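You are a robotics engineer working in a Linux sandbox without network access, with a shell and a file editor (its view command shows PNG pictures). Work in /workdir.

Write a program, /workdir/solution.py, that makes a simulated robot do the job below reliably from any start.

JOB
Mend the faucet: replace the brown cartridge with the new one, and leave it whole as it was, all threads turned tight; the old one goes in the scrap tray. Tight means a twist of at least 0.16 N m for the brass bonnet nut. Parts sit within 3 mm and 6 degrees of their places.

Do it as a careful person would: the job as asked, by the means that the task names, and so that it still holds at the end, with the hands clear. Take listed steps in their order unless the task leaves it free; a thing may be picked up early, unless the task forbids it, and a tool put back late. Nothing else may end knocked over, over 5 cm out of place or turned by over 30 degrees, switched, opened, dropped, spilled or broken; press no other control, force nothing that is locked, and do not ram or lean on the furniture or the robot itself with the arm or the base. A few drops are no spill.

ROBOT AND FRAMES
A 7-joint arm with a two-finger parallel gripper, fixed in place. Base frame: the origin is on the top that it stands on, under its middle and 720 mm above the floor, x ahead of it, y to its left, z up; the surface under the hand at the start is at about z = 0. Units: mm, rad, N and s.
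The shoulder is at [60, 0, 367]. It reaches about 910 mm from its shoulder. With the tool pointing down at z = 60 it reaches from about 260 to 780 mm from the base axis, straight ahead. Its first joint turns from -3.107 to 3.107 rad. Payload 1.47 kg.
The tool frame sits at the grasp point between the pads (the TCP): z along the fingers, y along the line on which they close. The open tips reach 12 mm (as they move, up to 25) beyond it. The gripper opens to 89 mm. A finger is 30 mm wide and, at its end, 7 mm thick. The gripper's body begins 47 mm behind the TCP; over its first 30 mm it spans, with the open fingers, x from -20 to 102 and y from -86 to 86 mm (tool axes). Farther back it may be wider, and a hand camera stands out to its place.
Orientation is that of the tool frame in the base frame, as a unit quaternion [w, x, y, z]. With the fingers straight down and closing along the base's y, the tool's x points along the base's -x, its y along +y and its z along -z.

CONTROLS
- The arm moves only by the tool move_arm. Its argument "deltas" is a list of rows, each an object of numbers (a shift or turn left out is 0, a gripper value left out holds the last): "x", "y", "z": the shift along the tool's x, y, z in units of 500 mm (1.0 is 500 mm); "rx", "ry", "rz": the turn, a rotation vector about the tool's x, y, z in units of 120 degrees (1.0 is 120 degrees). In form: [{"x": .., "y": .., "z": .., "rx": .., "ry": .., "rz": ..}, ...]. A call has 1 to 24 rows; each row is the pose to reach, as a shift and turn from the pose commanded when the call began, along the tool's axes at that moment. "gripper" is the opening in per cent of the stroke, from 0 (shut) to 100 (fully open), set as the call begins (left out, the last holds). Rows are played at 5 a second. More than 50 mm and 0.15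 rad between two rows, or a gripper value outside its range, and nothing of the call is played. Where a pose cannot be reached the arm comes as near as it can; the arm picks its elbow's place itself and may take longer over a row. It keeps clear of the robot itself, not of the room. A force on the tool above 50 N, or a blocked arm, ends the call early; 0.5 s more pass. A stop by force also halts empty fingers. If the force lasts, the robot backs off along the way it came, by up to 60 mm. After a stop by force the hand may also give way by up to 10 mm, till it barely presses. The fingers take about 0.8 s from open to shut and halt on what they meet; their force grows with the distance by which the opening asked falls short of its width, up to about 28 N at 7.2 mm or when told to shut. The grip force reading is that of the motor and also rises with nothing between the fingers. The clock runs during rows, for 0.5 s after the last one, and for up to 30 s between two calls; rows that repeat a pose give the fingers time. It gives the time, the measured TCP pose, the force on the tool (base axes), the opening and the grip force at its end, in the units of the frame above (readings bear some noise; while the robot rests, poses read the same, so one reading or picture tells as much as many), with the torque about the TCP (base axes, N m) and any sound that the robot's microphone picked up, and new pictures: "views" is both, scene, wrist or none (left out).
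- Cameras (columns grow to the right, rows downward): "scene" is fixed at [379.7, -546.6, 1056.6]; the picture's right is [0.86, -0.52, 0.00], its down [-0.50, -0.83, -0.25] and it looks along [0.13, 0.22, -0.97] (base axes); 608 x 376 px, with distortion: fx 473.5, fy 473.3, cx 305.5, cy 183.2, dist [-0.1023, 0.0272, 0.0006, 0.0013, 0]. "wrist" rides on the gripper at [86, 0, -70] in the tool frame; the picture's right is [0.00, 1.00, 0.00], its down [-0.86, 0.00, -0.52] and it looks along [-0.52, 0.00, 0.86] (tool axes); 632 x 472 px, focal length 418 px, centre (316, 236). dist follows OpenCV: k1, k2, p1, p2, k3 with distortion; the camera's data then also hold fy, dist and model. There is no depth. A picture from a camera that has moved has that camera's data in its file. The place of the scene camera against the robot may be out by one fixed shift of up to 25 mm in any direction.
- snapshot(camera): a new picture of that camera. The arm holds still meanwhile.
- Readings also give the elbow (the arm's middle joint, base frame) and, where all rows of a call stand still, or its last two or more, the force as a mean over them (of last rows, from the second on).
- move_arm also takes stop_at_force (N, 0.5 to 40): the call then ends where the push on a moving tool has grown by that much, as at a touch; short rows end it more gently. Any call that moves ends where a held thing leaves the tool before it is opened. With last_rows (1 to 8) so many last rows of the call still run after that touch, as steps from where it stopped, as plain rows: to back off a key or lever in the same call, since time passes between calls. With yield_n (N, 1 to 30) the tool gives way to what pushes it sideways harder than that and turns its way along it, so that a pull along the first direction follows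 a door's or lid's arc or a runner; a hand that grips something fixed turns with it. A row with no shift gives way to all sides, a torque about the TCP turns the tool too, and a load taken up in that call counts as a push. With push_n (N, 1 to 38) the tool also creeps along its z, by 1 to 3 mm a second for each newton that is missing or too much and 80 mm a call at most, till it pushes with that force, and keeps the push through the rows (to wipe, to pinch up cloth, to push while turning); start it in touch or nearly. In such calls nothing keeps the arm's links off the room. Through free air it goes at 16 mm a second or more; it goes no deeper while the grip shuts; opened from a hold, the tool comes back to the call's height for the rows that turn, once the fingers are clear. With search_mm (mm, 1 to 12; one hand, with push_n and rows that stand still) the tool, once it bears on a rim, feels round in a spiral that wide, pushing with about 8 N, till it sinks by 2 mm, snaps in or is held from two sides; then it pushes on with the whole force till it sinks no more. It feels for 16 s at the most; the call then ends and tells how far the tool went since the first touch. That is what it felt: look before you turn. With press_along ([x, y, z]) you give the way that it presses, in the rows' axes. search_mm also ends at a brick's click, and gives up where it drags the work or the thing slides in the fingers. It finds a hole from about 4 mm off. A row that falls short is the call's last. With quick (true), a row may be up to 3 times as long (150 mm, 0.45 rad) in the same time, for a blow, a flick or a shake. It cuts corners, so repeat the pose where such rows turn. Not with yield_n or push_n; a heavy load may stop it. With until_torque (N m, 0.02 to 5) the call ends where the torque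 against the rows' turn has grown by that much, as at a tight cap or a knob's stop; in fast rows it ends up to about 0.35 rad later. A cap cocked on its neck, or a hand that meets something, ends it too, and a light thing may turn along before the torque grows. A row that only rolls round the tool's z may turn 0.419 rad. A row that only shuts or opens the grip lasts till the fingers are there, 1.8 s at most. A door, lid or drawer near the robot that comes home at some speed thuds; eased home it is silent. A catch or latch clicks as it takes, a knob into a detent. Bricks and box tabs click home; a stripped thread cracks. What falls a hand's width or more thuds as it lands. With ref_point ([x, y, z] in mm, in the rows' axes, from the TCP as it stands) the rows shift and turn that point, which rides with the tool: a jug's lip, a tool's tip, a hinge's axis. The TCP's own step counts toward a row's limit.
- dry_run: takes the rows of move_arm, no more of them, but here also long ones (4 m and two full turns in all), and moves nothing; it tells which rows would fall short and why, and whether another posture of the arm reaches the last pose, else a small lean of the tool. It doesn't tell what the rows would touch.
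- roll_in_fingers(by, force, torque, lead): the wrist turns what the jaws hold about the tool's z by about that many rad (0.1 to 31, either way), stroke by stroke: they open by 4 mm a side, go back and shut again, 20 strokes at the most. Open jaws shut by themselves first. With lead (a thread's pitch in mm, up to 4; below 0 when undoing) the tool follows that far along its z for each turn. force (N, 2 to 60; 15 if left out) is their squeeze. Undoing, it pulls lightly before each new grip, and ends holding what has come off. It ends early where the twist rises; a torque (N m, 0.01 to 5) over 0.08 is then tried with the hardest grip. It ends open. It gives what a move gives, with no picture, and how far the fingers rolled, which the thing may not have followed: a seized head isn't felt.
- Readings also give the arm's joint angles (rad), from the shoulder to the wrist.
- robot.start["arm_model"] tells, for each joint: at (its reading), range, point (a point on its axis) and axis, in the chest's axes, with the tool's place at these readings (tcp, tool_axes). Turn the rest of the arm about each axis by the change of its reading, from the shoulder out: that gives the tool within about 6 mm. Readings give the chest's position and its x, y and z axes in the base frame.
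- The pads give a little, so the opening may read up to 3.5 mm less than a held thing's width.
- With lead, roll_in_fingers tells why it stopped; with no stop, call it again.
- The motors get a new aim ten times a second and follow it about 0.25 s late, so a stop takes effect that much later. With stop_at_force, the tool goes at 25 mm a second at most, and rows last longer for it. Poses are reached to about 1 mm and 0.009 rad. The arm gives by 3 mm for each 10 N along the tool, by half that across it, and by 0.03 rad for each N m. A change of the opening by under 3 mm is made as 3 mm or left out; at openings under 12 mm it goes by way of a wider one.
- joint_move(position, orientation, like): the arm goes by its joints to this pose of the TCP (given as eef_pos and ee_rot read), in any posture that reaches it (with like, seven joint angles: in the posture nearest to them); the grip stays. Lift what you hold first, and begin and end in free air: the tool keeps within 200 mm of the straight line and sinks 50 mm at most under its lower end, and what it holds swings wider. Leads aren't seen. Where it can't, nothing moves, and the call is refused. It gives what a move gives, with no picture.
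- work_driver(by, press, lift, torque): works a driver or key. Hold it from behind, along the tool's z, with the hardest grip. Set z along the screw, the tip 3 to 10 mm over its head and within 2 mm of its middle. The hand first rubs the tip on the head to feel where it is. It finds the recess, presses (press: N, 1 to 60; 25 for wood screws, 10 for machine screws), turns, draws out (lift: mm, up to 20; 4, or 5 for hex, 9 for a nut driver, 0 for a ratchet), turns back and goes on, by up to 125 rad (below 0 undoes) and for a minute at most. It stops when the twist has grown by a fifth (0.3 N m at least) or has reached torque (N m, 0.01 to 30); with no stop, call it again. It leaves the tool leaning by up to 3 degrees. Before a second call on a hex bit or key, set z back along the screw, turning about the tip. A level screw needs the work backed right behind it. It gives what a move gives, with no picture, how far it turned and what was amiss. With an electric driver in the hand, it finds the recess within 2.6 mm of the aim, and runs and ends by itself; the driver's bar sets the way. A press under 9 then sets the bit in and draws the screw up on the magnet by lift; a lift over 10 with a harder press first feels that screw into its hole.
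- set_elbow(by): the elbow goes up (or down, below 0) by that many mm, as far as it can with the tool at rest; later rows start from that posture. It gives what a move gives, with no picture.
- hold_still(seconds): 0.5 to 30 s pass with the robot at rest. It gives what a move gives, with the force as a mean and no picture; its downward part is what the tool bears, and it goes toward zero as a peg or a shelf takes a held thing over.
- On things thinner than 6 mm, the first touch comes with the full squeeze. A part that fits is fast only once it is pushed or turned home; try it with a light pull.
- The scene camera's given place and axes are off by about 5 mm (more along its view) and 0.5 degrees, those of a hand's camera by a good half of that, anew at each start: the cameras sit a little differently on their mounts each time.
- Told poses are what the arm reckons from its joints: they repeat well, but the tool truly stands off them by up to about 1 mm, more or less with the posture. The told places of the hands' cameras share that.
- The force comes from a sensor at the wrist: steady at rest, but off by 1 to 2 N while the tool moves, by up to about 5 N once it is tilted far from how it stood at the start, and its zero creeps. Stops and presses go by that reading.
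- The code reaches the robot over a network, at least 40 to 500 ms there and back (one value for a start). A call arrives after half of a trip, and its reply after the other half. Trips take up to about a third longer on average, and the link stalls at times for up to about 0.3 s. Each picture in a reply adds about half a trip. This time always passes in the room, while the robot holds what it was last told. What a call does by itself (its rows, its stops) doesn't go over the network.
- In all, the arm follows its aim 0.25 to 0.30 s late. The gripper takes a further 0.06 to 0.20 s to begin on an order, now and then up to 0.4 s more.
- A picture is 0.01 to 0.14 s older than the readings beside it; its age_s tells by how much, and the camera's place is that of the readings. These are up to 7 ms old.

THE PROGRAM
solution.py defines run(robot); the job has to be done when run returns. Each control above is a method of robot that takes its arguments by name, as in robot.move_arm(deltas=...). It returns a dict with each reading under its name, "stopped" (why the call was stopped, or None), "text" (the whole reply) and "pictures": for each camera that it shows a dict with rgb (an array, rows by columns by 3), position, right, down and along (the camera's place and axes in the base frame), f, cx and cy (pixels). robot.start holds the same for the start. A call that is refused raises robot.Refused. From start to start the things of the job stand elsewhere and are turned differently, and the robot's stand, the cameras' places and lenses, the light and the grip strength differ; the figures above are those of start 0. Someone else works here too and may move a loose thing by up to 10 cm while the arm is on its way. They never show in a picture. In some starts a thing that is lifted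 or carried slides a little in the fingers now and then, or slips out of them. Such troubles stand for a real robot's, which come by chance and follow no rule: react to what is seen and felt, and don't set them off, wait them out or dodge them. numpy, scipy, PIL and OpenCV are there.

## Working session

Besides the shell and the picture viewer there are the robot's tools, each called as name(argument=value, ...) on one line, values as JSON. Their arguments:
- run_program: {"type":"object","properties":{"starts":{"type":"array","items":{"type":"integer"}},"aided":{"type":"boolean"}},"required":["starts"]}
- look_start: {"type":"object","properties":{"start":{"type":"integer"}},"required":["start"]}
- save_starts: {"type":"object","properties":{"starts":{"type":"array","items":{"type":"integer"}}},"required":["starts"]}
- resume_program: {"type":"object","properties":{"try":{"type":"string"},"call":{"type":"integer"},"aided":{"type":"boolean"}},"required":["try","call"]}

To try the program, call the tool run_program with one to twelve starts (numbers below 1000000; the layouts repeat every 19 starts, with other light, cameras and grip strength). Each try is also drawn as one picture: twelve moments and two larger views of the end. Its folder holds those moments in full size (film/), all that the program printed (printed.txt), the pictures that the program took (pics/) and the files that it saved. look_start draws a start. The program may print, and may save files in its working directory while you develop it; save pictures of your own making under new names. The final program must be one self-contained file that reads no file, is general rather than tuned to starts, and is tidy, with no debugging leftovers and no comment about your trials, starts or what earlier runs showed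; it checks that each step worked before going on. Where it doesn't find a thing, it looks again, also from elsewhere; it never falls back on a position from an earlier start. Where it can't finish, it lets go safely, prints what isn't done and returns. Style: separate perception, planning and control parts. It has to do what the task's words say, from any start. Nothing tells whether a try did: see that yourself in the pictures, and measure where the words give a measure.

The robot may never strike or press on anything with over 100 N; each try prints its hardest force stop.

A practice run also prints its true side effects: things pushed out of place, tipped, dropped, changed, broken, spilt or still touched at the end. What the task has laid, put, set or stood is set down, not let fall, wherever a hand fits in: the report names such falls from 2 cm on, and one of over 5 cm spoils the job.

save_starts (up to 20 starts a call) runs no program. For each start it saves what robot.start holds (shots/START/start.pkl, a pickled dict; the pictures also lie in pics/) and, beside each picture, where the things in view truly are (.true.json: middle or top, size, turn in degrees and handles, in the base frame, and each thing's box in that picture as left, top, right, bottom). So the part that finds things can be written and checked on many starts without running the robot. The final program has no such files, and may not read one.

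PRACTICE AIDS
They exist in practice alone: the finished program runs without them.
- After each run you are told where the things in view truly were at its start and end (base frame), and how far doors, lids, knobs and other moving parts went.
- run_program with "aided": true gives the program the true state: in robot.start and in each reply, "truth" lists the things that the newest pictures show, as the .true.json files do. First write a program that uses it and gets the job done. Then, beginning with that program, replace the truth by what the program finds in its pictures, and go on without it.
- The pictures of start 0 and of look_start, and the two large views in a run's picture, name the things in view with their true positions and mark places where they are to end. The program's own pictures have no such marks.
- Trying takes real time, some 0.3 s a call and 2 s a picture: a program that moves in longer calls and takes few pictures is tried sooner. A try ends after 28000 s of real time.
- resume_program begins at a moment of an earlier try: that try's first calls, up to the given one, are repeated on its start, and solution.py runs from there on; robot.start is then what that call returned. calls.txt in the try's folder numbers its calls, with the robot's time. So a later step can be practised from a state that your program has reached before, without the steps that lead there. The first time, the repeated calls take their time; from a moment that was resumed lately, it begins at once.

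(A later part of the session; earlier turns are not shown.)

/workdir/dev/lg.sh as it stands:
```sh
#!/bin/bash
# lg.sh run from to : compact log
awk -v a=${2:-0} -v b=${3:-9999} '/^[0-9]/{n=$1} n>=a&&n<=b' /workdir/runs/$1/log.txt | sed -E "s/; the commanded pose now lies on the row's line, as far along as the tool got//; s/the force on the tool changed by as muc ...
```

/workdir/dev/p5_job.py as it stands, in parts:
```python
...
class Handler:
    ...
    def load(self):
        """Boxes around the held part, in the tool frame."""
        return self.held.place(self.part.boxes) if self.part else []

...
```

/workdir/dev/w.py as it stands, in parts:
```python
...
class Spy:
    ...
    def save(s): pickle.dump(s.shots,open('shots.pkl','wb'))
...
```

```bash
cd /workdir/dev && ./lg.sh 021_start16 136 200 230
```

```text
136 new cartridge/install.pick.rise move6 t320.6 p[407.5, -643.3, 142.7] F[0, -0.1, 0.1] w24.9 Z[-7.8, 15] M[0.04, 0.01, 0] E499 
 > choose_spot = ([254.61 -520.45 50.41], [-1.21 0.3 ]) [0.0s]
137 new cartridge/install.lay_aside.park.cross.go move6 t322.4 p[254.5, -519, 142.1] F[0, 0.9, 0.3] w24.9 Z[-6, 16.2] M[-0.09, 0.01, -0.01] E611 
138 new cartridge/install.lay_aside.park snapshot shot 40
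 truth body [-5, -503, 62] y-61.0 | new [257, -523, 144] y7.0 t1 | lever [-161, -485, 24] y31.0 t180 | cover [156, -435, 40] y35.0 | brown [218, -640, 56] y14.0 
 > follow_in_hand(new cartridge, Pose([255.86 -523.95 104.13] h-69.5 up[-0.24 0.19 57.29])) = (Pose([255.86 -523.95 104.13] h-69.5 up[-0.24 0.19 57.29]), 0.62) [0.1s]
 > choose_spot = ([254.61 -520.45 50.41], [-1.21 0.3 ]) [0.0s]
139 new cartridge/install.lay_aside.park.set_down move18 sf3.0 t327.0 p[255.1, -519.5, 57.6] F[0.4, 0.8, 0.2] w24.9 Z[-6, 16.2] M[-0.08, 0.07, -0.03] E566 
140 new cartridge/install.lay_aside.park.set_down move7 sf3.0 t328.9 p[255.7, -519.7, 49.7] F[0.2, 0.8, 1.2] w24.9 Z[-6, 16.2] M[-0.01, 0.05, -0.01] E561 ["stopped in row 6: touch"]
141 new cartridge/install.lay_aside.park.set_down.release move3 {'gripper': 45.05} t330.5 p[255.7, -519.7, 49.6] F[0.4, 0.5, 0.6] w39.5 Z[-6, 16.2] M[-0.04, 0.06, -0.02] E561 
142 new cartridge/install.lay_aside.park.set_down.rise move5 t332.1 p[255.7, -519.5, 132] F[0.6, 0.5, 0.5] w39.5 Z[-6, 16.2] M[-0.04, 0.1, -0.04] E606 
143 new cartridge/install.lay_aside.park.set_down snapshot shot 41
 truth body [-5, -503, 62] y-61.0 | new [258, -524, 52] y7.0 | lever [-161, -485, 24] y31.0 t180 | cover [156, -435, 40] y35.0 | brown [218, -640, 56] y14.0 
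 > find_resting(new cartridge, Pose([256.53 -523.93 11.81] h-69.5 up[0.46 -0.55 57.29])) = Pose([256.64 -524.56 11.81] h-69.5 up[0.46 -0.55 57.29]) [0.1s]
 > choose_grip = Grip([256.94 -524.91 74.01] [-1.21 0. ] True) [0.0s]
144 new cartridge/install.pick.cross.go move6 {'gripper': 45.05} t334.3 p[257.9, -524.5, 129] F[0.3, 0.3, 0.6] w39.5 Z[-0.2, -0] M[-0.05, 0.05, -0.01] E583 
145 new cartridge/install.pick snapshot shot 42
 truth body [-5, -503, 62] y-61.0 | new [258, -524, 52] y7.0 | lever [-161, -485, 24] y31.0 t180 | cover [156, -435, 40] y35.0 | brown [218, -640, 56] y14.0 
 > find_resting(new cartridge, Pose([256.64 -524.56 11.81] h-69.5 up[0.46 -0.55 57.29])) = Pose([256.22 -523.98 11.81] h-69.5 up[0.46 -0.55 57.29]) [0.1s]
146 new cartridge/install.pick.close_on.go move2 t335.6 p[257.2, -523.8, 129.2] F[0.5, 0.4, 0.4] w39.5 Z[-0.2, -0] M[-0.06, 0.08, 0] E584 
147 new cartridge/install.pick.close_on move12 sf5.0 t338.7 p[256.9, -523.6, 73.3] F[0.4, 0.8, 0.4] w39.5 Z[-0.1, -0.1] M[-0.11, 0.07, 0] E558 
148 new cartridge/install.pick.close_on move1 {'gripper': 0.0} t339.9 p[256.9, -523.6, 73.2] F[0.4, 0.8, 0.6] w15.6 Z[-0.1, -0.1] M[-0.09, 0.07, 0.01] E558 
149 new cartridge/install.pick.close_on snapshot shot 43
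 truth body [-5, -503, 62] y-61.0 | new [258, -524, 51] y7.0 | lever [-161, -485, 24] y31.0 t180 | cover [156, -435, 40] y35.0 | brown [218, -640, 56] y14.0 
 > centre_in_hand(new cartridge, Pose([256.54 -523.79 11.96] h-69.6 up[0.01 -0.01 57.3 ])) = (Pose([256.8 -523.92 11.96] h-69.6 up[0.01 -0.01 57.3 ]), 0.73) [0.1s]
150 new cartridge/install.pick.rise move6 t341.7 p[257.4, -522.7, 154.9] F[0.5, 0.6, 0.4] w0.0 Z[-0.2, -0] M[-0.08, 0.08, 0] E594 ['stopped in row 5: the held thing left the tool; the commanded pose is now the measured one']
!!! MISHAP ('stopped in row 5: the held thing left the tool; the commanded pose is now the measured one',)
151 new cartridge/recover move6 t343.6 p[257.4, -523.1, 154.8] F[0.5, 0.5, 0.2] w0.0 Z[-0.2, -0] M[-0.07, 0.08, 0] E594 
152 new cartridge/recover move3 {'gripper': 45.05} t345.4 p[257.4, -523.1, 154.8] F[0.6, 0.4, 0.2] w40.1 Z[-0.2, -0] M[-0.05, 0.09, 0] E594 
153 new cartridge/recover.locate.overviews.cross.go move11 t348.2 p[244.4, -487.7, 337] F[-0.2, 0.2, 1.2] w40.1 Z[-10.2, 27.9] M[0.07, 0.02, 0.02] E664 
154 new cartridge/recover.locate.overviews snapshot shot 44
 truth body [-5, -503, 62] y-61.0 | new [289, -485, 30] y-32.0 t82 | washer [61, -631, 15] y0.0 | lever [-161, -485, 24] y31.0 t180 | cover [156, -435, 40] y35.0 | brown [218, -640, 56] y14.0 
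 > search(new cartridge) = None [0.8s]
155 new cartridge/recover.locate.visit.cross.go move12 t352.2 p[18.9, -490.5, 235.1] F[0.3, 0.5, 0.6] w40.1 Z[-0.2, -0.3] M[-0.07, 0.05, 0] E645 
156 new cartridge/recover.locate.visit snapshot shot 45
 truth body [-5, -503, 62] y-61.0 | new [289, -485, 30] y-32.0 t82 | washer [61, -631, 15] y0.0 | ring [-71, -373, 16] y-19.0 | lever [-161, -485, 24] y31.0 t180 | nut [21, -316, 31] y177.0 | cover [156, -435, 40] y35.0 | brown [2
 > follow_plate(Slab([18.93 -489.98] h-151.26)) = Slab([19.13 -489.92] h-151.28) [0.1s]
 > find_on_axis(new cartridge, Pose([18.46 -490.41 95.4 ] h-151.3 ), 45.00, 4.00) = (Pose([12.88 -493.44 95.47] h-151.3 ), 0.00) [0.5s]
157 new cartridge/recover.locate.overviews.cross.go move16 t356.9 p[252.3, -596.2, 336.7] F[0.5, 0.6, 0.4] w40.1 Z[-9.1, 28.5] M[-0.03, 0.08, -0.05] E643 
158 new cartridge/recover.locate.overviews snapshot shot 46
 truth body [-5, -503, 62] y-61.0 | new [289, -485, 30] y-32.0 t82 | washer [61, -631, 15] y0.0 | lever [-161, -485, 24] y31.0 t180 | cover [156, -435, 40] y35.0 | brown [218, -640, 56] y14.0 
 > search(new cartridge) = None [1.2s]
159 new cartridge/recover.locate.overviews.cross.go move5 t359.9 p[347.9, -482.7, 337.6] F[0.3, 0.4, 0.9] w40.1 Z[-15.3, 25.5] M[0.02, 0.09, -0.04] E660 
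160 new cartridge/recover.locate.overviews snapshot shot 47
 truth body [-5, -503, 62] y-61.0 | new [289, -485, 30] y-32.0 t82 | washer [61, -631, 15] y0.0 | lever [-161, -485, 24] y31.0 t180 | cover [156, -435, 40] y35.0 | brown [218, -640, 56] y14.0 
 > search(new cartridge) = None [0.7s]
161 new cartridge/recover.locate.overviews.cross.go move5 t362.5 p[235.1, -378.4, 337.6] F[0.5, 0.6, 0.2] w40.1 Z[-12.5, 26.8] M[-0.05, 0.07, -0.05] E644 
162 new cartridge/recover.locate.overviews snapshot shot 48
 truth body [-5, -503, 62] y-61.0 | new [289, -485, 30] y-32.0 t82 | washer [61, -631, 15] y0.0 | ring [-71, -373, 16] y-19.0 | lever [-161, -485, 24] y31.0 t180 | nut [21, -316, 31] y177.0 | cover [156, -435, 40] y35.0 | brown [2
 > search(new cartridge) = None [0.7s]
163 new cartridge/recover.locate.overviews.cross.go move5 t365.2 p[141.1, -491.5, 337.4] F[0.2, 0.9, 0.5] w40.1 Z[-4.7, 29.2] M[-0.06, 0.04, -0.02] E664 
164 new cartridge/recover.locate.overviews snapshot shot 49
 truth body [-5, -503, 62] y-61.0 | new [289, -485, 30] y-32.0 t82 | washer [61, -631, 15] y0.0 | ring [-71, -373, 16] y-19.0 | lever [-161, -485, 24] y31.0 t180 | nut [21, -316, 31] y177.0 | cover [156, -435, 40] y35.0 | brown [2
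 > search(new cartridge) = Pose([266.94 -514.04 12.5 ] h48.2 up[38.21 42.7 0. ]) [0.7s]
 > choose_grip = Grip([282.75 -496.38 27.8 ] [-2.3 0. ] False) [0.0s]
165 new cartridge/install.pick.cross.go move11 {'gripper': 45.05} t369.0 p[283.1, -495.4, 128.5] F[0.4, 0.2, 0.5] w40.1 Z[0.1, 0] M[-0.03, 0.06, -0.01] E582 
166 new cartridge/install.pick snapshot shot 50
 truth body [-5, -503, 62] y-61.0 | new [289, -485, 30] y-32.0 t82 | lever [-161, -485, 24] y31.0 t180 | cover [156, -435, 40] y35.0 
 > find_resting(new cartridge, Pose([266.94 -514.04 12.5 ] h48.2 up[38.21 42.7 0. ])) = None [0.1s]
!!! MISHAP ('it is not where it was',)
167 new cartridge/recover move6 t371.2 p[283.2, -495.5, 128.7] F[0.4, 0.2, 0.7] w40.1 Z[-0, 0.1] M[-0.02, 0.06, -0.01] E583 
168 new cartridge/recover move3 {'gripper': 58.67} t372.6 p[283.1, -495.5, 128.6] F[0.6, 0.2, 0.6] w52.1 Z[-0, 0.1] M[-0.02, 0.08, -0.01] E583 
169 new cartridge/recover.locate.overviews.cross.go move16 t376.5 p[253.1, -478.5, 337.5] F[0.7, 0.5, 0.5] w52.1 Z[-11.2, 27.5] M[-0.02, 0.11, -0.07] E663 
170 new cartridge/recover.locate.overviews snapshot shot 51
 truth body [-5, -503, 62] y-61.0 | new [289, -485, 30] y-32.0 t82 | washer [61, -631, 15] y0.0 | lever [-161, -485, 24] y31.0 t180 | cover [156, -435, 40] y35.0 | brown [218, -640, 56] y14.0 
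 > search(new cartridge) = Pose([262.97 -515.45 24.5 ] h49.9 up[36.91 43.83 0. ]) [1.6s]
 > choose_grip = Grip([278.23 -497.32 39.8 ] [-2.27 0. ] False) [0.0s]
171 new cartridge/install.pick.cross.go move12 {'gripper': 45.05} t381.3 p[279, -496.3, 127.3] F[0.7, 0.7, 0.6] w40.1 Z[0.2, -0.2] M[-0.09, 0.11, 0] E581 
172 new cartridge/install.pick.cross set_0 {'by': 300.0} t382.4 p[278.6, -496.2, 126.9] F[0.7, 0.3, 0.8] w40.1 Z[0.2, -0.2] M[-0.04, 0.11, 0] E587 ['out of reach, approached as far as the arm can: row 1']
173 new cartridge/install.pick snapshot shot 52
 truth body [-5, -503, 62] y-61.0 | new [289, -485, 30] y-32.0 t82 | lever [-161, -485, 24] y31.0 t180 | cover [156, -435, 40] y35.0 
 > find_resting(new cartridge, Pose([262.97 -515.45 24.5 ] h49.9 up[36.91 43.83 0. ])) = Pose([263.64 -514.43 24.5 ] h50.0 up[36.84 43.89 0. ]) [0.2s]
174 new cartridge/install.pick.close_on.go move2 t383.8 p[279.4, -495.7, 127.1] F[0.3, 0.5, 0.8] w40.1 Z[0.2, -0.2] M[-0.07, 0.06, 0] E587 
175 new cartridge/install.pick.close_on move19 sf5.0 t388.3 p[279.5, -496.8, 39.8] F[0.5, 0.5, 0.5] w40.1 Z[-0.2, 0.2] M[-0.07, 0.07, 0] E544 
176 new cartridge/install.pick.close_on move1 {'gripper': 0.0} t389.5 p[279.4, -496.2, 39.2] F[-0.1, 0.6, 0.3] w24.9 Z[-0.2, 0.2] M[-0.1, 0.05, 0] E544 
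177 new cartridge/install.pick.close_on snapshot shot 53
 truth body [-5, -503, 62] y-61.0 | new [289, -485, 30] y-33.0 t82 | lever [-161, -485, 24] y31.0 t180 | cover [156, -435, 40] y35.0 
 > centre_in_hand(new cartridge, Pose([263.78 -514.47 24.36] h154.5 up[36.9 43.84 -0.03])) = (Pose([262.73 -515.82 24.36] h154.5 up[36.9 43.84 -0.03]), 0.54) [0.1s]
178 new cartridge/install.pick.rise move6 t391.7 p[279.6, -495.1, 132.7] F[0.2, 0.2, 0.1] w24.9 Z[-0.2, 0.2] M[-0.03, 0.05, 0] E591 
 > choose_spot = ([236.74 -522.08 39.62], [-0.46 -0. ]) [0.0s]
179 new cartridge/install.lay_aside.park.cross.go move14 t395.1 p[236.8, -521.5, 132.2] F[0.8, 0.5, 0.1] w24.9 Z[-0.2, 0.2] M[-0.06, 0.13, 0] E568 
180 new cartridge/install.lay_aside.park.cross set_0 {'by': 300.0} t396.3 p[236.9, -521.3, 132.3] F[0.3, 0.3, 0.1] w24.9 Z[-0.2, 0.2] M[-0.04, 0.05, -0.01] E582 ['out of reach, approached as far as the arm can: row 1']
181 new cartridge/install.lay_aside.park snapshot shot 54
 truth body [-5, -503, 62] y-61.0 | new [225, -515, 123] y70.0 t82 | washer [61, -631, 15] y0.0 | lever [-161, -485, 24] y31.0 t180 | cover [156, -435, 40] y35.0 | brown [218, -640, 56] y14.0 
 > follow_in_hand(new cartridge, Pose([258.91 -533.21 117.7 ] h-85.6 up[-51.23 25.66 -0.19])) = (Pose([258.76 -533.24 118.67] h156.3 up[-50.97 25.53 5.83]), 0.74) [0.1s]
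 > choose_spot = ([235.69 -521.45 35.95], [-0.46 0.11]) [0.0s]
182 new cartridge/install.lay_aside.park.cross.go move2 t397.7 p[236.3, -520.7, 131.3] F[0.4, 0.8, 0] w24.9 Z[-5.1, 2.6] M[-0.1, 0.07, -0.01] E587 
183 new cartridge/install.lay_aside.park.set_down move19 sf3.0 t402.1 p[236.4, -521.1, 43.2] F[0.8, 0.3, 0.2] w24.9 Z[-5.4, 2.9] M[-0.04, 0.12, -0.01] E543 
184 new cartridge/install.lay_aside.park.set_down move7 sf3.0 t403.7 p[236.2, -520.2, 38.8] F[0.8, 1.1, 1.5] w24.9 Z[-5.6, 2.8] M[-0.02, 0.11, -0.02] E540 ["stopped in row 5: touch"]
185 new cartridge/install.lay_aside.park.set_down.release move3 {'gripper': 45.05} t405.3 p[236.8, -521, 38.6] F[0.6, 0.3, 0.7] w40.5 Z[-5.6, 2.8] M[-0.03, 0.12, -0.01] E540 
186 new cartridge/install.lay_aside.park.set_down.rise move6 t407.2 p[236.3, -520.4, 130] F[0.4, 0.4, 0.3] w40.5 Z[-5.5, 2.8] M[-0.05, 0.08, -0.02] E588 
187 new cartridge/install.lay_aside.park.set_down snapshot shot 55
 truth body [-5, -503, 62] y-61.0 | new [224, -517, 25] y64.0 t90 | washer [61, -631, 15] y0.0 | lever [-161, -485, 24] y31.0 t180 | cover [156, -435, 40] y35.0 | brown [218, -640, 56] y14.0 
 > find_resting(new cartridge, Pose([259.32 -532.55 25.3 ] h-117.0 up[-51.41 25.3 0. ])) = Pose([258.01 -535.22 25.3 ] h-117.1 up[-51.36 25.42 0. ]) [0.2s]
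 > choose_grip = Grip([236.76 -524.71 40.6 ] [-0.46 0. ] False) [0.0s]
188 new cartridge/install.pick.cross.go move4 {'gripper': 45.05} t409.0 p[236.9, -523.9, 128.8] F[0.6, 0.6, 0.6] w40.5 Z[-0.1, 0.1] M[-0.08, 0.09, 0] E581 
189 new cartridge/install.pick snapshot shot 56
 truth body [-5, -503, 62] y-61.0 | new [224, -517, 25] y64.0 t90 | washer [61, -631, 15] y0.0 | lever [-161, -485, 24] y31.0 t180 | cover [156, -435, 40] y35.0 | brown [218, -640, 56] y14.0 
 > find_resting(new cartridge, Pose([258.01 -535.22 25.3 ] h-117.1 up[-51.36 25.42 0. ])) = Pose([257.91 -535.04 25.3 ] h-117.1 up[-51.36 25.42 0. ]) [0.2s]
190 new cartridge/install.pick.close_on move19 sf5.0 t413.9 p[238.1, -524.1, 39.8] F[0.8, 0.3, 1] w40.5 Z[-0.1, 0.1] M[-0.05, 0.12, 0] E535 
191 new cartridge/install.pick.close_on move1 {'gripper': 0.0} t415.1 p[238, -524.4, 40.1] F[0.4, 0.2, 1] w24.3 Z[-0.1, 0.1] M[-0.04, 0.08, 0] E535 
192 new cartridge/install.pick.close_on snapshot shot 57
 truth body [-5, -503, 62] y-61.0 | new [224, -517, 24] y64.0 t90 | lever [-161, -485, 24] y31.0 t180 | cover [156, -435, 40] y35.0 
 > centre_in_hand(new cartridge, Pose([257.81 -535.07 25.43] h-118.5 up[-51.32 25.5 0.01])) = (Pose([258.76 -535.49 25.43] h-118.5 up[-51.32 25.5 0.01]), 0.70) [0.1s]
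193 new cartridge/install.pick.rise move6 t417.2 p[237.7, -523.9, 132.2] F[0.7, 0.8, 0] w24.3 Z[-0.1, 0.1] M[-0.11, 0.11, -0.01] E583 
 > choose_spot = ([237.91 -522.69 39.67], [-0.46 0. ]) [0.0s]
194 new cartridge/install.lay_aside.park.cross.go move2 t418.3 p[238.7, -521.8, 132.1] F[0.7, 0.5, 0] w24.3 Z[-0.1, 0.1] M[-0.07, 0.12, -0.01] E583 
195 new cartridge/install.lay_aside.park snapshot shot 58
 truth body [-5, -503, 62] y-61.0 | new [225, -515, 116] y64.0 t90 | washer [61, -631, 15] y0.0 | lever [-161, -485, 24] y31.0 t180 | cover [156, -435, 40] y35.0 | brown [218, -640, 56] y14.0 
 > follow_in_hand(new cartridge, Pose([259.25 -532.81 117.54] h-118.9 up[-51.34 25.47 0.01])) = (Pose([259.23 -532.83 117.9 ] h-37.9 up[-51.32 25.46 -1.58]), 0.76) [0.2s]
 > choose_spot = ([237.91 -522.69 39.67], [-0.46 0. ]) [0.0s]
196 new cartridge/install.lay_aside.park.set_down move18 sf3.0 t422.9 p[238.9, -522.6, 46.8] F[0.6, 0.5, 0.5] w24.3 Z[-0.1, 0.1] M[-0.07, 0.09, 0] E540 
197 new cartridge/install.lay_aside.park.set_down move7 sf3.0 t424.7 p[238.6, -522.8, 40] F[0.4, 0.5, 1.1] w24.3 Z[-0.1, 0.1] M[-0.04, 0.08, 0] E536 ["stopped in row 6: touch"]
198 new cartridge/install.lay_aside.park.set_down.release move3 {'gripper': 45.05} t426.3 p[238.6, -522.8, 40] F[0.5, 0.3, 0.6] w40.5 Z[-0.1, 0.1] M[-0.03, 0.09, 0] E536 
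199 new cartridge/install.lay_aside.park.set_down.rise move6 t428.2 p[238.3, -522.5, 128.5] F[0.4, 0.6, 0.7] w40.5 Z[-0.1, 0.1] M[-0.08, 0.06, -0.01] E582 
200 new cartridge/install.lay_aside.park.set_down snapshot shot 59
 truth body [-5, -503, 62] y-61.0 | new [225, -515, 25] y64.0 t90 | washer [61, -631, 15] y0.0 | lever [-161, -485, 24] y31.0 t180 | cover [156, -435, 40] y35.0 | brown [218, -640, 56] y14.0 
 > find_resting(new cartridge, Pose([259.39 -533.96 24.94] h-116.7 up[-51.36 25.42 -0. ])) = Pose([258.71 -533.22 24.94] h-117.0 up[-51.21 25.73 -0. ]) [0.1s]
 > choose_grip = Grip([237.53 -522.58 40.24] [-0.47 0. ] False) [0.0s]
```

```bash
cd /workdir/dev && cat w.py xc.py x1.py; cat ed.py
```

```text
import pickle, sys, traceback, time
np.set_printoptions(precision=2,suppress=True,linewidth=220)
LOG=open('log.txt','w')
def stack():
    f=sys._getframe(2); out=[]; part=None
    while f:
        s=f.f_locals.get('self')
        if isinstance(s,Handler):
            out.append(f.f_code.co_name)
            if isinstance(f.f_locals.get('part'),Part): part=f.f_locals['part'].name
        f=f.f_back
    return (part or '')+'/'+'.'.join(n for n in out[::-1] if n not in('attempt',))
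def tilt_of(o):
    w,x,y,z=o['ee_rot']; return np.round(-57.3*Rotation.from_quat([x,y,z,w]).as_matrix()[:2,2],1).tolist()
class Spy:
    def __init__(s,robot): s.r=robot; s.start=robot.start; s.Refused=robot.Refused; s.n=0; s.tag='start'; s.shots=[]; s.last=robot.start; s.note(robot.start)
    def note(s,o):
        pics={k:{**v,'rgb':cv2.imencode('.png',v['rgb'])[1]} for k,v in o['pictures'].items()}
        s.shots.append(dict(tag=s.tag,call=s.n,pictures=pics,truth=o.get('truth'),**{k:s.last.get(k) for k in('eef_pos','ee_rot','width')}))
        if o.get('truth'):
            LOG.write('     truth '+' | '.join(f"{t['name'].split()[-1] if 'cartr' not in t['name'] else t['name'].split()[0]} {t['centre']} y{t['yaw']} t{t['tilt']}" for t in o['truth'] if 'centre' in t and 'tilt' in t and any(k in t['name'] for k in('lever','dome','ring','nut','washer','cartridge','body')))+'\n')
    def __getattr__(s,name):
        def f(**k):
            s.tag=stack()
            o=getattr(s.r,name)(**k); s.n+=1
            if 'eef_pos' in o:
                s.last=o
                ex=[l for l in o['text'].split('\n') if not l.startswith('joints allow') and l.split(':')[0] not in ('stops so far','hardest press of base, trunk or arm so far','time','eef_pos','ee_rot','contact_force','moment','width','grasp_force','joint angles','elbow','chest position','chest axes','mean force')]
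                LOG.write(f"{s.n} {s.tag} {name[:4]}{len(k.get('deltas',''))} { {a:round(b,2) if isinstance(b,float) else b for a,b in k.items() if a!='deltas'} or ''} t{o['time']} p{o['eef_pos']} F{o['contact_force']} w{o['width']} q7 {o['joint angles'][6]} Z{tilt_of(o)} M{o['moment']} E{o['elbow'][2]:.0f} {ex or ''}\n")
            else: LOG.write(f"{s.n} {s.tag} {name} shot {len(s.shots)}\n")
            if o.get('pictures'): s.note(o)
            LOG.flush()
            return o
        return f
    def save(s): pickle.dump(s.shots,open('shots.pkl','wb'))
def show(x):
    if isinstance(x,Pose): return f"Pose({x.foot} h{math.degrees(heading_of(x.front)):.1f} up{x.up*57.3})"
    if isinstance(x,Slab): return f"Slab({x.middle} h{math.degrees(x.heading):.2f})"
    if isinstance(x,Part): return x.name
    if isinstance(x,Grip): return f"Grip({x.place} {np.array(heading_and_lean(x.axes))} {x.square})"
    if isinstance(x,(tuple,list)): return '('+', '.join(show(y) for y in x if not isinstance(y,(View,Bench)))+')'
    if isinstance(x,np.ndarray): return str(np.array(heading_and_lean(x))) if x.shape==(3,3) else str(x).replace('\n','')
    if isinstance(x,(float,np.floating)): return f"{x:.2f}"
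    return str(x)[:60]
def traced(fn,args=True):
    def g(*a,**k):
        t=time.process_time(); r=fn(*a,**k)
        LOG.write(f"     > {fn.__name__}{show(a) if args else ''} = {show(r)} [{time.process_time()-t:.1f}s]\n"); return r
    return g
for _n in 'find_resting follow_plate find_on_axis find_stem centre_in_hand follow_in_hand search is_tray_floor'.split(): globals()[_n]=traced(globals()[_n])
for _n in 'find_mat find_plate find_tray next_peck calibrate'.split(): globals()[_n]=traced(globals()[_n],False)
for _n in 'choose_grip choose_spot choose_tray_spot'.split(): setattr(Bench,_n,traced(getattr(Bench,_n),False))
_init=Mishap.__init__
def _said(self,*a): _init(self,*a); LOG.write(f"!!! MISHAP {a}\n")
Mishap.__init__=_said
_attempt=Repair.attempt
def dump(r):
    b=r.bench; nm=lambda d:{p.name:v for p,v in d.items()}
    return dict(mounting=r.arm.mounting,bias=r.arm.bias,looks=r.arm.looks,aim=r.arm.aim,aim_axes=r.arm.aim_axes,last_seen=nm(r.last_seen),
      slabs={k:vars(getattr(b,k)) for k in('mat','plate','tray')},stack=[p.name for p in b.stack],loose={k:vars(v) for k,v in nm(b.loose).items()},
      axis_on_plate=b.axis_on_plate,stem=vars(b.stem_on_plate),facing=b.facing)
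STATES={}
def attempt(self,step,part=None):
    if self.bench:
        STATES[self.robot.n]=(step.__name__,part and part.name,copy.deepcopy(dump(self))); pickle.dump(STATES,open('states.pkl','wb'))
    return _attempt(self,step,part)
Repair.attempt=attempt
def restore(robot,path,call):
    d=pickle.load(open(path,'rb'))[call][2]; P={p.name:p for p in(LEVER,DOME,RING,NUT,WASHER,OLD,NEW)}
    r=Repair(robot); a=r.arm; a.mounting,a.bias,a.looks=d['mounting'],d['bias'],d['looks']; a.read(robot.start); a.aim,a.aim_axes=d['aim'],d['aim_axes']
    b=r.bench=Bench(*(Slab(**d['slabs'][k]) for k in('mat','plate','tray'))); b.stack=[P[n] for n in d['stack']]; b.loose={P[n]:Pose(**v) for n,v in d['loose'].items()}
    b.axis_on_plate,b.stem_on_plate,b.facing=d['axis_on_plate'],Pose(**d['stem']),d['facing']; r.last_seen={P[n]:v for n,v in d['last_seen'].items()}
    return r
_run=run
def run(robot):
    spy=Spy(robot)
    try: _run(spy)
    except Exception: print(traceback.format_exc()[-1200:]); LOG.write(traceback.format_exc())
    finally: spy.save(); LOG.flush()

PATH,CALL='/workdir/runs/019_start12/states.pkl',126
def run(robot):
    spy=Spy(robot)
    try:
        r=restore(spy,PATH,CALL); a=r.arm; b=r.bench
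        r.install(NEW)
        for k in range(3):
            r.take_off(NEW)
            r.fit(NEW)
            if k==1:
                a.read(spy.move_arm(deltas=[{}]*15,push_n=24.0,yield_n=1.0)); a.resync(); a.wait(0.4)
                a.read(spy.set_elbow(by=1.0)); a.relax()
            else: r.press_cartridge()
            r.release(); b.stack.append(NEW); r.rise(); r.inspect(NEW)
    except Exception: print(traceback.format_exc()[-1200:]); LOG.write(traceback.format_exc())
    finally: spy.save(); LOG.flush()
def sub(f,a,b,c=1):
    s=open(f).read(); assert s.count(a)>=1,(f,a); open(f,'w').write(s.replace(a,b,c))
def between(f,a,b,new):
    s=open(f).read(); i=s.index(a); j=s.index(b,i) if b else len(s); open(f,'w').write(s[:i]+new+s[j:])
```

```bash
cd /workdir/dev && cat p2d_parts.py; ls ../runs/021_start16 ../runs/021_start16/pics | head -30
```

```text
# ======================================================================================
# Perception: the parts
# ======================================================================================

def colour_masks(hues):
    red, blue = hues[..., 0], hues[..., 1]
    return {"red": (red > 0.42) & (red > -0.9 * blue), "brass": (blue < -0.5) & (red < -0.9 * blue), "blue": blue - red > 0.42}


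def has_colour(part, pose, view):
    """Whether the picture has the part's colour where the part would be."""
    angles = np.arange(12) * math.pi / 6
    points = pose.place(np.array([at((outer - 2.0) * toward(angle), z) for _, outer, low, high in part.shape.tubes[:2]
                                  for z in np.linspace(low, high, 5)[1:4] for angle in angles]))
    shares = {name: mask.mean() for name, mask in colour_masks(sample(view.hues, view.project(points))).items()}
    if part.colour != "plain":
        return shares[part.colour] > 0.2
    return shares["red"] < 0.3 and shares["blue"] < 0.3 and (part is OLD or shares["brass"] < 0.5)


def find_resting(part, guess, view, reach=8.0):
    """A part near the pose in which it was last known to rest, or None."""
    turns = (0.0, -0.06, 0.06, -0.12, 0.12) if part is LEVER or guess.tilt > 1.0 else (0.0,)
    shifts = level_grid(reach, 1.2 / view.scale(guess.foot))
    pose, _ = max((slide_onto(part.shape, Pose(guess.foot, spin(turn * UP) @ guess.axes), view, shifts) for turn in turns),
                  key=lambda found: found[1])
    pose = refine(part.shape, pose, [view], [2, 2, 0, 0, 0, 0.05 * (len(turns) > 1)])
    return pose if match(part.shape, pose, view) > 0.55 and has_colour(part, pose, view) else None


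def find_on_axis(part, seat, view, rise, sway):
    """A part on the faucet's axis, at most `rise` above its seat and `sway` beside it: (pose, match)."""
    shifts = level_grid(sway, 0.5)[:, None] + np.arange(0.0, rise + 0.1, 0.5)[:, None] * UP
    shape = CARTRIDGE.above(COLLAR_Z + 2.0 - seat.foot[2]) if part.shape is CARTRIDGE else part.shape
    pose, _ = slide_onto(shape, seat, view, shifts.reshape(-1, 3))
    side, up = (2.0 * (sway > 0), 2.0 * (rise > 0))
    lever = 0.05 * (part is LEVER)
    pose = refine(shape, pose, [view], [side, side, up, lever / 5, lever, lever], seat.axes, pivot=0.5 * part.height)
    return pose, match(shape, pose, view) * has_colour(part, pose, view)


def find_stem(seat, view, hidden_below):
    """The seated cartridge, which may lean in its socket, from what shows of it above a height; or None."""
    shape = CARTRIDGE.above(hidden_below - seat.foot[2])
    points, tangents = outline(shape, seat, view)
    leans = level_grid(0.09, 0.005)
    scores = view.agreement(view.project(points + leans[:, None] * (points[:, 2:] - SOCKET_Z)), view.normals(points, tangents))
    turn, pivot = spin(np.cross(UP, leans[scores.mean(axis=1).argmax()])), at(seat.foot, SOCKET_Z)
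    pose = Pose(pivot + turn @ (seat.foot - pivot), turn @ seat.axes)
    pose = refine(shape, pose, [view], [0.5, 0.5, 0, 0.003, 0.003, 0], pivot=60.0, reaches=(2.0, 1.5, 1.5))
    return pose if match(shape, pose, view) > 0.45 else None


def centre_in_hand(part, pose, view):
    """A part that was just gripped at a known height."""
    shifts = grid(view.hand[1][:, 1], np.cross(view.hand[1][:, 1], UP), (1.5, 4.0), 0.3)
    pose, _ = slide_onto(part.shape, pose, view, shifts)
    pose = refine(part.shape, pose, [view], [1, 1, 0, 0, 0, 0.03 * (part is LEVER)], reaches=(3.0, 2.0, 1.5, 1.5))
    return pose, match(part.shape, pose, view)


def follow_in_hand(part, pose, view):
    """A held part that may have slid down or swung between the pads: (pose, match)."""
    place, axes, opening = view.hand
    pivot = float(np.clip((place + (tip_reach(opening) - 8.0) * axes[:, 2] - pose.foot) @ pose.up, 0, part.height))
    slides = np.arange(-4.0, part.height - part.tip_height + 4.0, 0.4)[:, None] * -UP
    tries = []
    for swing in np.arange(-0.36, 0.361, 0.04):
        turn = spin(swing * axes[:, 1])
        swung = Pose(pose.point(pivot) + turn @ (pose.foot - pose.point(pivot)), turn @ pose.axes)
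        found, score = slide_onto(part.shape, swung, view, slides)
        tries.append((score - 0.15 * abs(swing), found))
    frame = np.column_stack([np.cross(axes[:, 1], UP), axes[:, 1], UP])
    found = refine(part.shape, max(tries, key=lambda pair: pair[0])[1], [view], [0.02, 0.1, 3, 0, 0.05, 0], frame, pivot)
    same, other = match(part.shape, pose, view), match(part.shape, found, view)
    return (pose, same) if same > other - 0.06 else (found, other)


def resting_poses(part, xy, floor):
    """The ways in which a part can rest on a level surface, with its middle over `xy`."""
    turns = [spin(turn * UP) for turn in np.arange(0.0, 2 * math.pi, 0.15)]
    if part is LEVER:
        ways = [turn @ spin([roll, 0, 0]) for turn in turns for roll in np.arange(4) * math.pi / 2]
    else:
        ways = [np.eye(3)]
        if part in (NUT, DOME):
            ways.append(spin([math.pi, 0, 0]))
        if part not in (RING, WASHER):
            ways += [turn @ spin([0, math.pi / 2, 0]) for turn in turns]
    return [Pose(at(xy, floor + (part.height if abs(axes[2, 2]) > 0.5 else part.width) / 2) - axes[:, 2] * part.height / 2, axes)
            for axes in ways]


def likely_places(part, view):
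    """Pixels where there are edges in all directions and, for a coloured part, its colour."""
    size = 0.3 * part.width * view.scale(view.on_level(view.centre, MAT_Z))
    clutter = cv2.GaussianBlur(np.linalg.norm(view.grain, axis=2), (0, 0), size)
    clutter -= np.linalg.norm(cv2.GaussianBlur(view.grain, (0, 0), size), axis=2)
    if part.colour != "plain":
        clutter *= np.sqrt(cv2.GaussianBlur(colour_masks(view.hues)[part.colour].astype(np.float32), (0, 0), size))
    window = np.ones((2 * int(1.5 * size) + 1,) * 2)
    rows, columns = np.nonzero((clutter >= cv2.dilate(clutter, window)) & (clutter > 0.04))
    return [np.array([c, r], float) for r, c in sorted(zip(rows, columns), key=lambda cell: -clutter[cell])]


def search(part, view, bench):
    """A part anywhere in a picture, standing or fallen; None if it is not seen."""
    found = []
    places = [view.on_level(pixel, MAT_Z + 0.4 * part.height) for pixel in likely_places(part, view)]
    for place in [place for place in places if bench.may_show(part, place, view.place)][:8]:
        shifts = level_grid(8.0 + 0.25 * part.height, 1.5 / view.scale(place))
        tries = [slide_onto(part.shape, pose, view, shifts) for pose in resting_poses(part, place, bench.floor(place))]
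        for pose, _ in sorted(tries, key=lambda pair: -pair[1])[:4]:
            pose = refine(part.shape, pose, [view], [3, 3, 0, 0, 0, 0.1], pivot=part.height / 2)
            if (view.shows(pose.place(part.boxes)).mean() > 0.8 and has_colour(part, pose, view)
                    and bench.may_show(part, pose.point(part.height / 2), view.place)
                    and weakest_match(part.shape, pose, view) > 0.3):
                found.append((match(part.shape, pose, view), pose))
    score, pose = max(found, key=lambda pair: pair[0], default=(0.0, None))
    return pose if score > 0.55 else None
../runs/021_start16:
calls.txt
film
film.png
log.txt
pics
printed.txt
shots.pkl
solution.py
states.pkl

../runs/021_start16/pics:
000_scene.json
000_scene.png
000_wrist.json
000_wrist.png
001_scene.json
001_scene.png
004_wrist.json
004_wrist.png
006_wrist.json
006_wrist.png
008_wrist.json
008_wrist.png
011_wrist.json
011_wrist.png
013_wrist.json
013_wrist.png
016_wrist.json
016_wrist.png
```

```bash
cd /workdir/runs/021_start16/pics && ls | grep png | sed -n 40,56p | tr '\n' ' '; python - <<'E'
from PIL import Image
import glob
fs=['154','160','164','170']
ims=[Image.open(f'{f}_wrist.png') for f in fs]
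W,H=ims[0].size
o=Image.new('RGB',(2*W,2*H))
for i,im in enumerate(ims): o.paste(im,((i%2)*W,(i//2)*H))
o.save('/tmp/m.png')
E
```

```text
159_wrist.png 163_wrist.png 167_wrist.png 172_wrist.png 174_wrist.png 179_wrist.png 184_wrist.png 186_wrist.png 188_wrist.png 191_wrist.png 193_wrist.png 195_wrist.png 197_wrist.png 201_wrist.png 205_wrist.png 209_wrist.png 213_wrist.png Traceback (most recent call last):
  File "<stdin>", line 4, in <module>
    fp = builtins.open(filename, "rb")
FileNotFoundError: [Errno 2] No such file or directory: '154_wrist.png'
```

View /tmp/m.png

```text
The path /tmp/m.png does not exist. Please provide a valid path.
```

```bash
cd /workdir/runs/021_start16 && sed -n '150,156p;186,190p' calls.txt | cut -c1-150; python - <<'E'
import pickle,cv2,numpy as np
S=pickle.load(open('shots.pkl','rb'))
ims=[cv2.imdecode(S[i]['pictures']['wrist']['rgb'],1)[...,::-1] for i in (44,47,49,51)]
cv2.imwrite('/tmp/m.png',np.vstack([np.hstack(ims[:2]),np.hstack(ims[2:])]))
print({k:v[:2] for k,v in pickle.load(open('states.pkl','rb')).items()})
E
```

```text
150 341.7 s move_arm
151 343.6 s move_arm
152 345.4 s move_arm
153 348.2 s move_arm
154 348.4 s snapshot
155 352.2 s move_arm
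156 352.4 s snapshot
186 407.2 s move_arm
187 407.3 s snapshot
188 409.0 s move_arm
189 409.1 s snapshot
190 413.9 s move_arm
{7: ('calibrate', None), 17: ('lay_aside', 'lever'), 30: ('lay_aside', 'dome'), 49: ('lay_aside', 'limit ring'), 65: ('lay_aside', 'bonnet nut'), 87: ('lay_aside', 'washer'), 105: ('scrap', 'old cartridge'), 129: ('install', 'new cartridge')}
```

View /tmp/m.png

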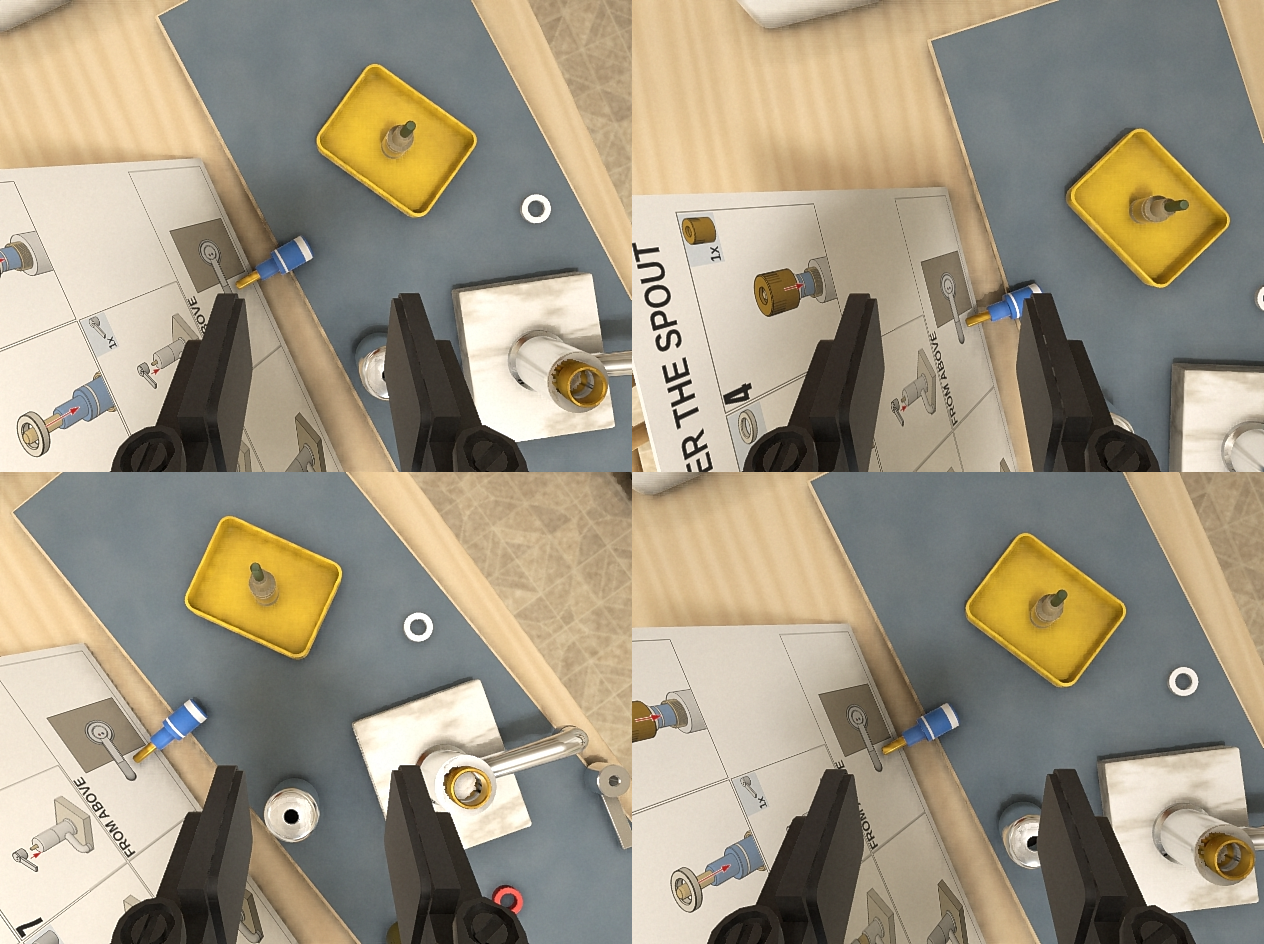

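```bash
cd /workdir/dev && cat p2c_fit.py | head -150; sed -n 1,200p p2a_view.py
```

```text
# ======================================================================================
# Perception: fitting outlines to pictures
# ======================================================================================

def outline(shape, pose, view, spacing=3.0):
    """Points about `spacing` pixels apart on the visible edges of a thing, and the edges' directions."""
    eye = (view.place - pose.foot) @ pose.axes
    step = spacing / view.scale(pose.foot)
    points, tangents, lines = [], [], list(shape.lines)
    for size, z, *middle in shape.rims:
        angles = np.linspace(0, 2 * math.pi, max(8, int(2 * math.pi * size / step)), endpoint=False)
        c, s = np.cos(angles), np.sin(angles)
        points.append(np.column_stack([size * c, size * s, 0 * c]) + at(middle or (0, 0), z))
        tangents.append(np.column_stack([-s, c, 0 * c]))
    for _, size, low, high in shape.tubes:
        if np.hypot(*eye[:2]) > 1.2 * size:
            for side in (-1, 1):
                xy = size * toward(heading_of(eye) + side * math.acos(size / np.hypot(*eye[:2])))
                lines.append((at(xy, low + 0.5), at(xy, high - 0.5)))
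    for a, b in np.array(lines, float):
        length = np.linalg.norm(np.cross(b - a, unit(eye - a)))
        points.append(np.linspace(a, b, int(length / step) + 1))
        tangents.append(np.tile(unit(b - a), (len(points[-1]), 1)))
    points, tangents = np.vstack(points), np.vstack(tangents)
    free = ~behind_tubes(shape.tubes, points, eye)
    points, tangents = pose.place(points[free]), tangents[free] @ pose.axes.T
    seen = view.shows(points)
    return points[seen], tangents[seen]


def behind_tubes(tubes, points, eye, margin=0.35):
    """Whether the sight from the eye to each point runs through one of the tubes."""
    rays = eye - points
    rise = np.where(np.abs(rays[:, 2]) < 1e-6, 1e-6, rays[:, 2])
    nearest = -(points[:, :2] * rays[:, :2]).sum(axis=1) / np.maximum((rays[:, :2] ** 2).sum(axis=1), 1e-9)
    hidden = np.zeros(len(points), bool)
    for inner, outer, low, high in tubes:
        a, b = np.sort(np.clip([(low + margin - points[:, 2]) / rise, (high - margin - points[:, 2]) / rise], 0, 1), axis=0)
        first, last, least = (np.linalg.norm(points[:, :2] + t[:, None] * rays[:, :2], axis=1)
                              for t in (a, b, np.clip(nearest, a, b)))
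        hidden |= (b > a) & (least < outer - margin) & (np.maximum(first, last) > inner + margin)
    return hidden


def match(shape, pose, view):
    """The share of a thing's outline that the picture bears out."""
    points, tangents = outline(shape, pose, view)
    if len(points) < 12:
        return 0.0
    return float(view.agreement(view.project(points), view.normals(points, tangents)).mean())


def weakest_match(shape, pose, view):
    """The match of those edges whose direction is borne out least; straight edges alone leave it low."""
    points, tangents = outline(shape, pose, view, 2.0)
    normals = view.normals(points, tangents)
    scores = view.agreement(view.project(points), normals)
    sectors = (np.arctan2(normals[:, 1], normals[:, 0]) % math.pi * 3 / math.pi).astype(int)
    return min(scores[sectors == i].mean() if np.any(sectors == i) else 0.0 for i in range(3))


def slide_onto(shape, pose, view, shifts):
    """The best of many shifts of a pose: (pose, match)."""
    points, tangents = outline(shape, pose, view, 4.0)
    if len(points) < 12:
        return pose, 0.0
    scores = view.agreement(view.project(points + shifts[:, None]), view.normals(points, tangents)).mean(axis=1)
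    return Pose(pose.foot + shifts[scores.argmax()], pose.axes), float(scores.max())


def grid(first, second, reach, step):
    """Shifts along two directions."""
    a, b = (np.arange(-math.ceil(r / step), math.ceil(r / step) + 1) * step for r in np.broadcast_to(reach, 2))
    return (a[:, None, None] * np.asarray(first, float) + b[:, None] * np.asarray(second, float)).reshape(-1, 3)


def level_grid(reach, step):
    return grid([1, 0, 0], [0, 1, 0], reach, step)


def refine(shape, pose, views, spread, frame=np.eye(3), pivot=0.0, reaches=(4.0, 3.0, 2.0, 1.5, 1.5)):
    """Move a pose till its outline lies on the pictures' edges.

    `spread` tells how far it may plausibly shift along and turn about the axes of `frame`;
    it turns about the point at the height `pivot` on its axis.
    """
    twists = np.kron(np.eye(2), frame) * np.asarray(spread, float)
    moved = np.zeros(6)
    for reach in reaches:
        centre, rows = pose.point(pivot), []
        for view in views:
            points, tangents = outline(shape, pose, view, 2.0)
            if len(points):
                pixels, normals = view.project(points), view.normals(points, tangents)
                effects = [((view.project(points + 0.01 * (twist[:3] + np.cross(twist[3:], points - centre))) - pixels)
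                            * normals).sum(axis=1) / 0.01 for twist in twists.T]
                rows.append(np.column_stack([*effects, *view.nearest_edges(pixels, normals, reach)]))
        if not rows:
            break
        rows = np.vstack(rows)
        effects, offsets, step = rows[:, :6], rows[:, 6], np.zeros(6)
        for tolerance in (1.0, 0.6, 0.4):
            weights = rows[:, 7] / (1 + ((offsets - effects @ step) / (tolerance * reach)) ** 2) ** 2
            step = np.linalg.solve(effects.T * weights @ effects + np.eye(6), effects.T @ (weights * offsets) - moved)
        moved += step
        twist = twists @ step
        turn = spin(twist[3:])
        pose = Pose(centre + twist[:3] + turn @ (pose.foot - centre), turn @ pose.axes)
    return pose


# ======================================================================================
# Perception: pictures
# ======================================================================================

def sample(image, pixels):
    """Interpolated values of an image at pixel places of any shape."""
    flat = np.asarray(pixels, np.float32).reshape(-1, 2)
    padded = np.zeros((-(-len(flat) // 1024) * 1024, 2), np.float32)
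    padded[:len(flat)] = flat
    values = cv2.remap(image, padded.reshape(-1, 1024, 2), None, cv2.INTER_LINEAR, borderMode=cv2.BORDER_REPLICATE)
    return values.reshape(len(padded), -1)[:len(flat)].reshape(pixels.shape[:-1] + image.shape[2:])


def finger_boxes(opening):
    """Opposite corners of boxes around the fingers, in the tool frame."""
    tip = tip_reach(opening)
    return np.array([[[-wide, side * (opening / 2 + 0.3), -70.0], [wide, side * (opening / 2 + out), ahead]]
                     for side in (-1, 1) for out, ahead, wide in ((10.0, tip + 1.5, 17.0), (45.0, tip - 14.0, 20.0))])


class View:
    """A picture, its camera and, for the wrist camera, the hand that may block the sight."""

    def __init__(self, picture, hand=None, mounting=np.zeros(6)):
        self.rgb = np.asarray(picture["rgb"], np.float32)
        self.told_place = np.array(picture["position"], float)
        self.told_axes = np.column_stack([picture["right"], picture["down"], picture["along"]])
        self.focal = np.array([picture["f"], picture.get("fy", picture["f"])], float)
        self.centre = np.array([picture["cx"], picture["cy"]], float)
        self.distortion = picture.get("dist")
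        self.size = np.array(self.rgb.shape[1::-1])
        self.hand = hand
        self.blinds = [(Pose(*hand[:2]), box) for box in finger_boxes(hand[2])] if hand else []
        self.mount(mounting)

    def past(self, boxes, frame=None):
        """The same view less what some boxes hide. Their corners count in `frame`, or else in the tool frame."""
        view = copy.copy(self)
        view.blinds = self.blinds + [(frame or Pose(*self.hand[:2]), box) for box in boxes]
        return view

    def mount(self, mounting):
        """Correct the told camera pose by a shift and a turn in the camera's own axes."""
        self.place = self.told_place + self.told_axes @ mounting[:3]
        self.axes = self.told_axes @ spin(mounting[3:])

    def project(self, points):
        local = (points - self.place) @ self.axes
        flat = local[..., :2] / np.maximum(local[..., 2:], 1.0)
        if self.distortion is not None:
            k1, k2, p1, p2, k3 = self.distortion
            x, y = np.clip(flat[..., 0], -1.5, 1.5), np.clip(flat[..., 1], -1.5, 1.5)
            r2 = x * x + y * y
            gain = 1 + r2 * (k1 + r2 * (k2 + r2 * k3))
            flat = np.stack([x * gain + 2 * p1 * x * y + p2 * (r2 + 2 * x * x),
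                             y * gain + 2 * p2 * x * y + p1 * (r2 + 2 * y * y)], axis=-1)
        return flat * self.focal + self.centre

    def on_level(self, pixel, z):
        """The point at a height that a pixel of the wrist camera shows."""
        ray = self.axes @ np.append((np.asarray(pixel) - self.centre) / self.focal, 1.0)
        return self.place + ray * (z - self.place[2]) / min(ray[2], -0.05)

    def scale(self, point):
        """Pixels per mm at a point."""
        return self.focal[0] / max((point - self.place) @ self.axes[:, 2], 1.0)

    def shows(self, points):
        pixels = self.project(points)
        seen = np.all((pixels > 3) & (pixels < self.size - 4), axis=-1) & ((points - self.place) @ self.axes[:, 2] > 20)
        for frame, box in self.blinds:
            eye, rays = (self.place - frame.foot) @ frame.axes, (points - self.place) @ frame.axes
            rays = np.where(np.abs(rays) < 1e-6, 1e-6, rays)
            a, b = (box.min(axis=0) - eye) / rays, (box.max(axis=0) - eye) / rays
            enter, leave = np.minimum(a, b).max(axis=-1), np.maximum(a, b).min(axis=-1)
            seen &= ~((enter < leave) & (enter < 1.0))
        return seen

    @cached_property
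    def tones(self):
        """Logarithms of the colours, in which shade is a mere offset."""
        return np.log(cv2.GaussianBlur(self.rgb, (0, 0), 0.7) + 14.0)

    @cached_property
    def hues(self):
        """Red and blue against green."""
        return np.ascontiguousarray(self.tones[..., [0, 2]] - self.tones[..., [1]])

    @cached_property
    def slopes(self):
        """Gradients of brightness and hue along columns and rows, in units of a clear edge."""
        smooth = cv2.GaussianBlur(self.rgb, (0, 0), 0.7)
        grey = smooth.mean(axis=2)
        layers = np.dstack([grey, 1.5 * cv2.GaussianBlur(smooth[..., [0, 2]] - smooth[..., [1]], (0, 0), 0.6)])
        level = cv2.GaussianBlur(grey, (0, 0), 6.0)[..., None] + 25.0
        gx, gy = (cv2.Sobel(layers, cv2.CV_32F, dx, 1 - dx) / (8 * level) for dx in (1, 0))
        clear = 0.010 + 2.0 * float(np.median(np.sqrt((gx * gx + gy * gy).sum(axis=2))))
        return gx / clear, gy / clear

    @cached_property
    def grain(self):
        """The direction of the edges as a double-angle vector, whose length nears 1 on a clear edge."""
        gx, gy = self.slopes
        xx, yy, xy = (gx * gx).sum(axis=2), (gy * gy).sum(axis=2), (gx * gy).sum(axis=2)
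        return np.dstack([xx - yy, 2 * xy]) / (xx + yy + 1.0)[..., None]

    def normals(self, points, tangents):
        along = unit(self.project(points + 0.2 * tangents) - self.project(points))
        return np.stack([-along[..., 1], along[..., 0]], axis=-1)

    def agreement(self, pixels, normals):
        """Near 1 where the picture has an edge with that normal, near 0 on plain ground or in clutter."""
        x, y = normals[..., 0], normals[..., 1]
        return (sample(self.grain, pixels) * np.stack([x * x - y * y, 2 * x * y], axis=-1)).sum(axis=-1)

    def nearest_edges(self, pixels, normals, reach):
        """For each pixel the way along its normal to the likeliest edge, and a weight for that."""
        steps = np.arange(-reach - 1.0, reach + 1.01, 0.5)
        line = pixels[:, None] + steps[:, None] * normals[:, None]
        gx, gy = (sample(slope, line) for slope in self.slopes)
        strength = np.linalg.norm(gx * normals[:, None, :1] + gy * normals[:, None, 1:], axis=-1)
        before, here, after = strength[:, :-4], strength[:, 2:-2], strength[:, 4:]
        peak = (here >= strength[:, 1:-3]) & (here >= strength[:, 3:-1])
        merit = peak * here / (here + 2.0) * np.exp(-0.5 * (steps[2:-2] / reach) ** 2)
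        row, best = np.arange(len(pixels)), merit.argmax(axis=1)
        a, b, c = before[row, best], here[row, best], after[row, best]
        offsets = steps[2:-2][best] + np.clip(0.5 * (c - a) / np.maximum(2 * b - a - c, 1e-3), -0.5, 0.5)
        weights = np.maximum(self.agreement(pixels + offsets[:, None] * normals, normals), 0) * (merit[row, best] > 0)
        return offsets, weights
```

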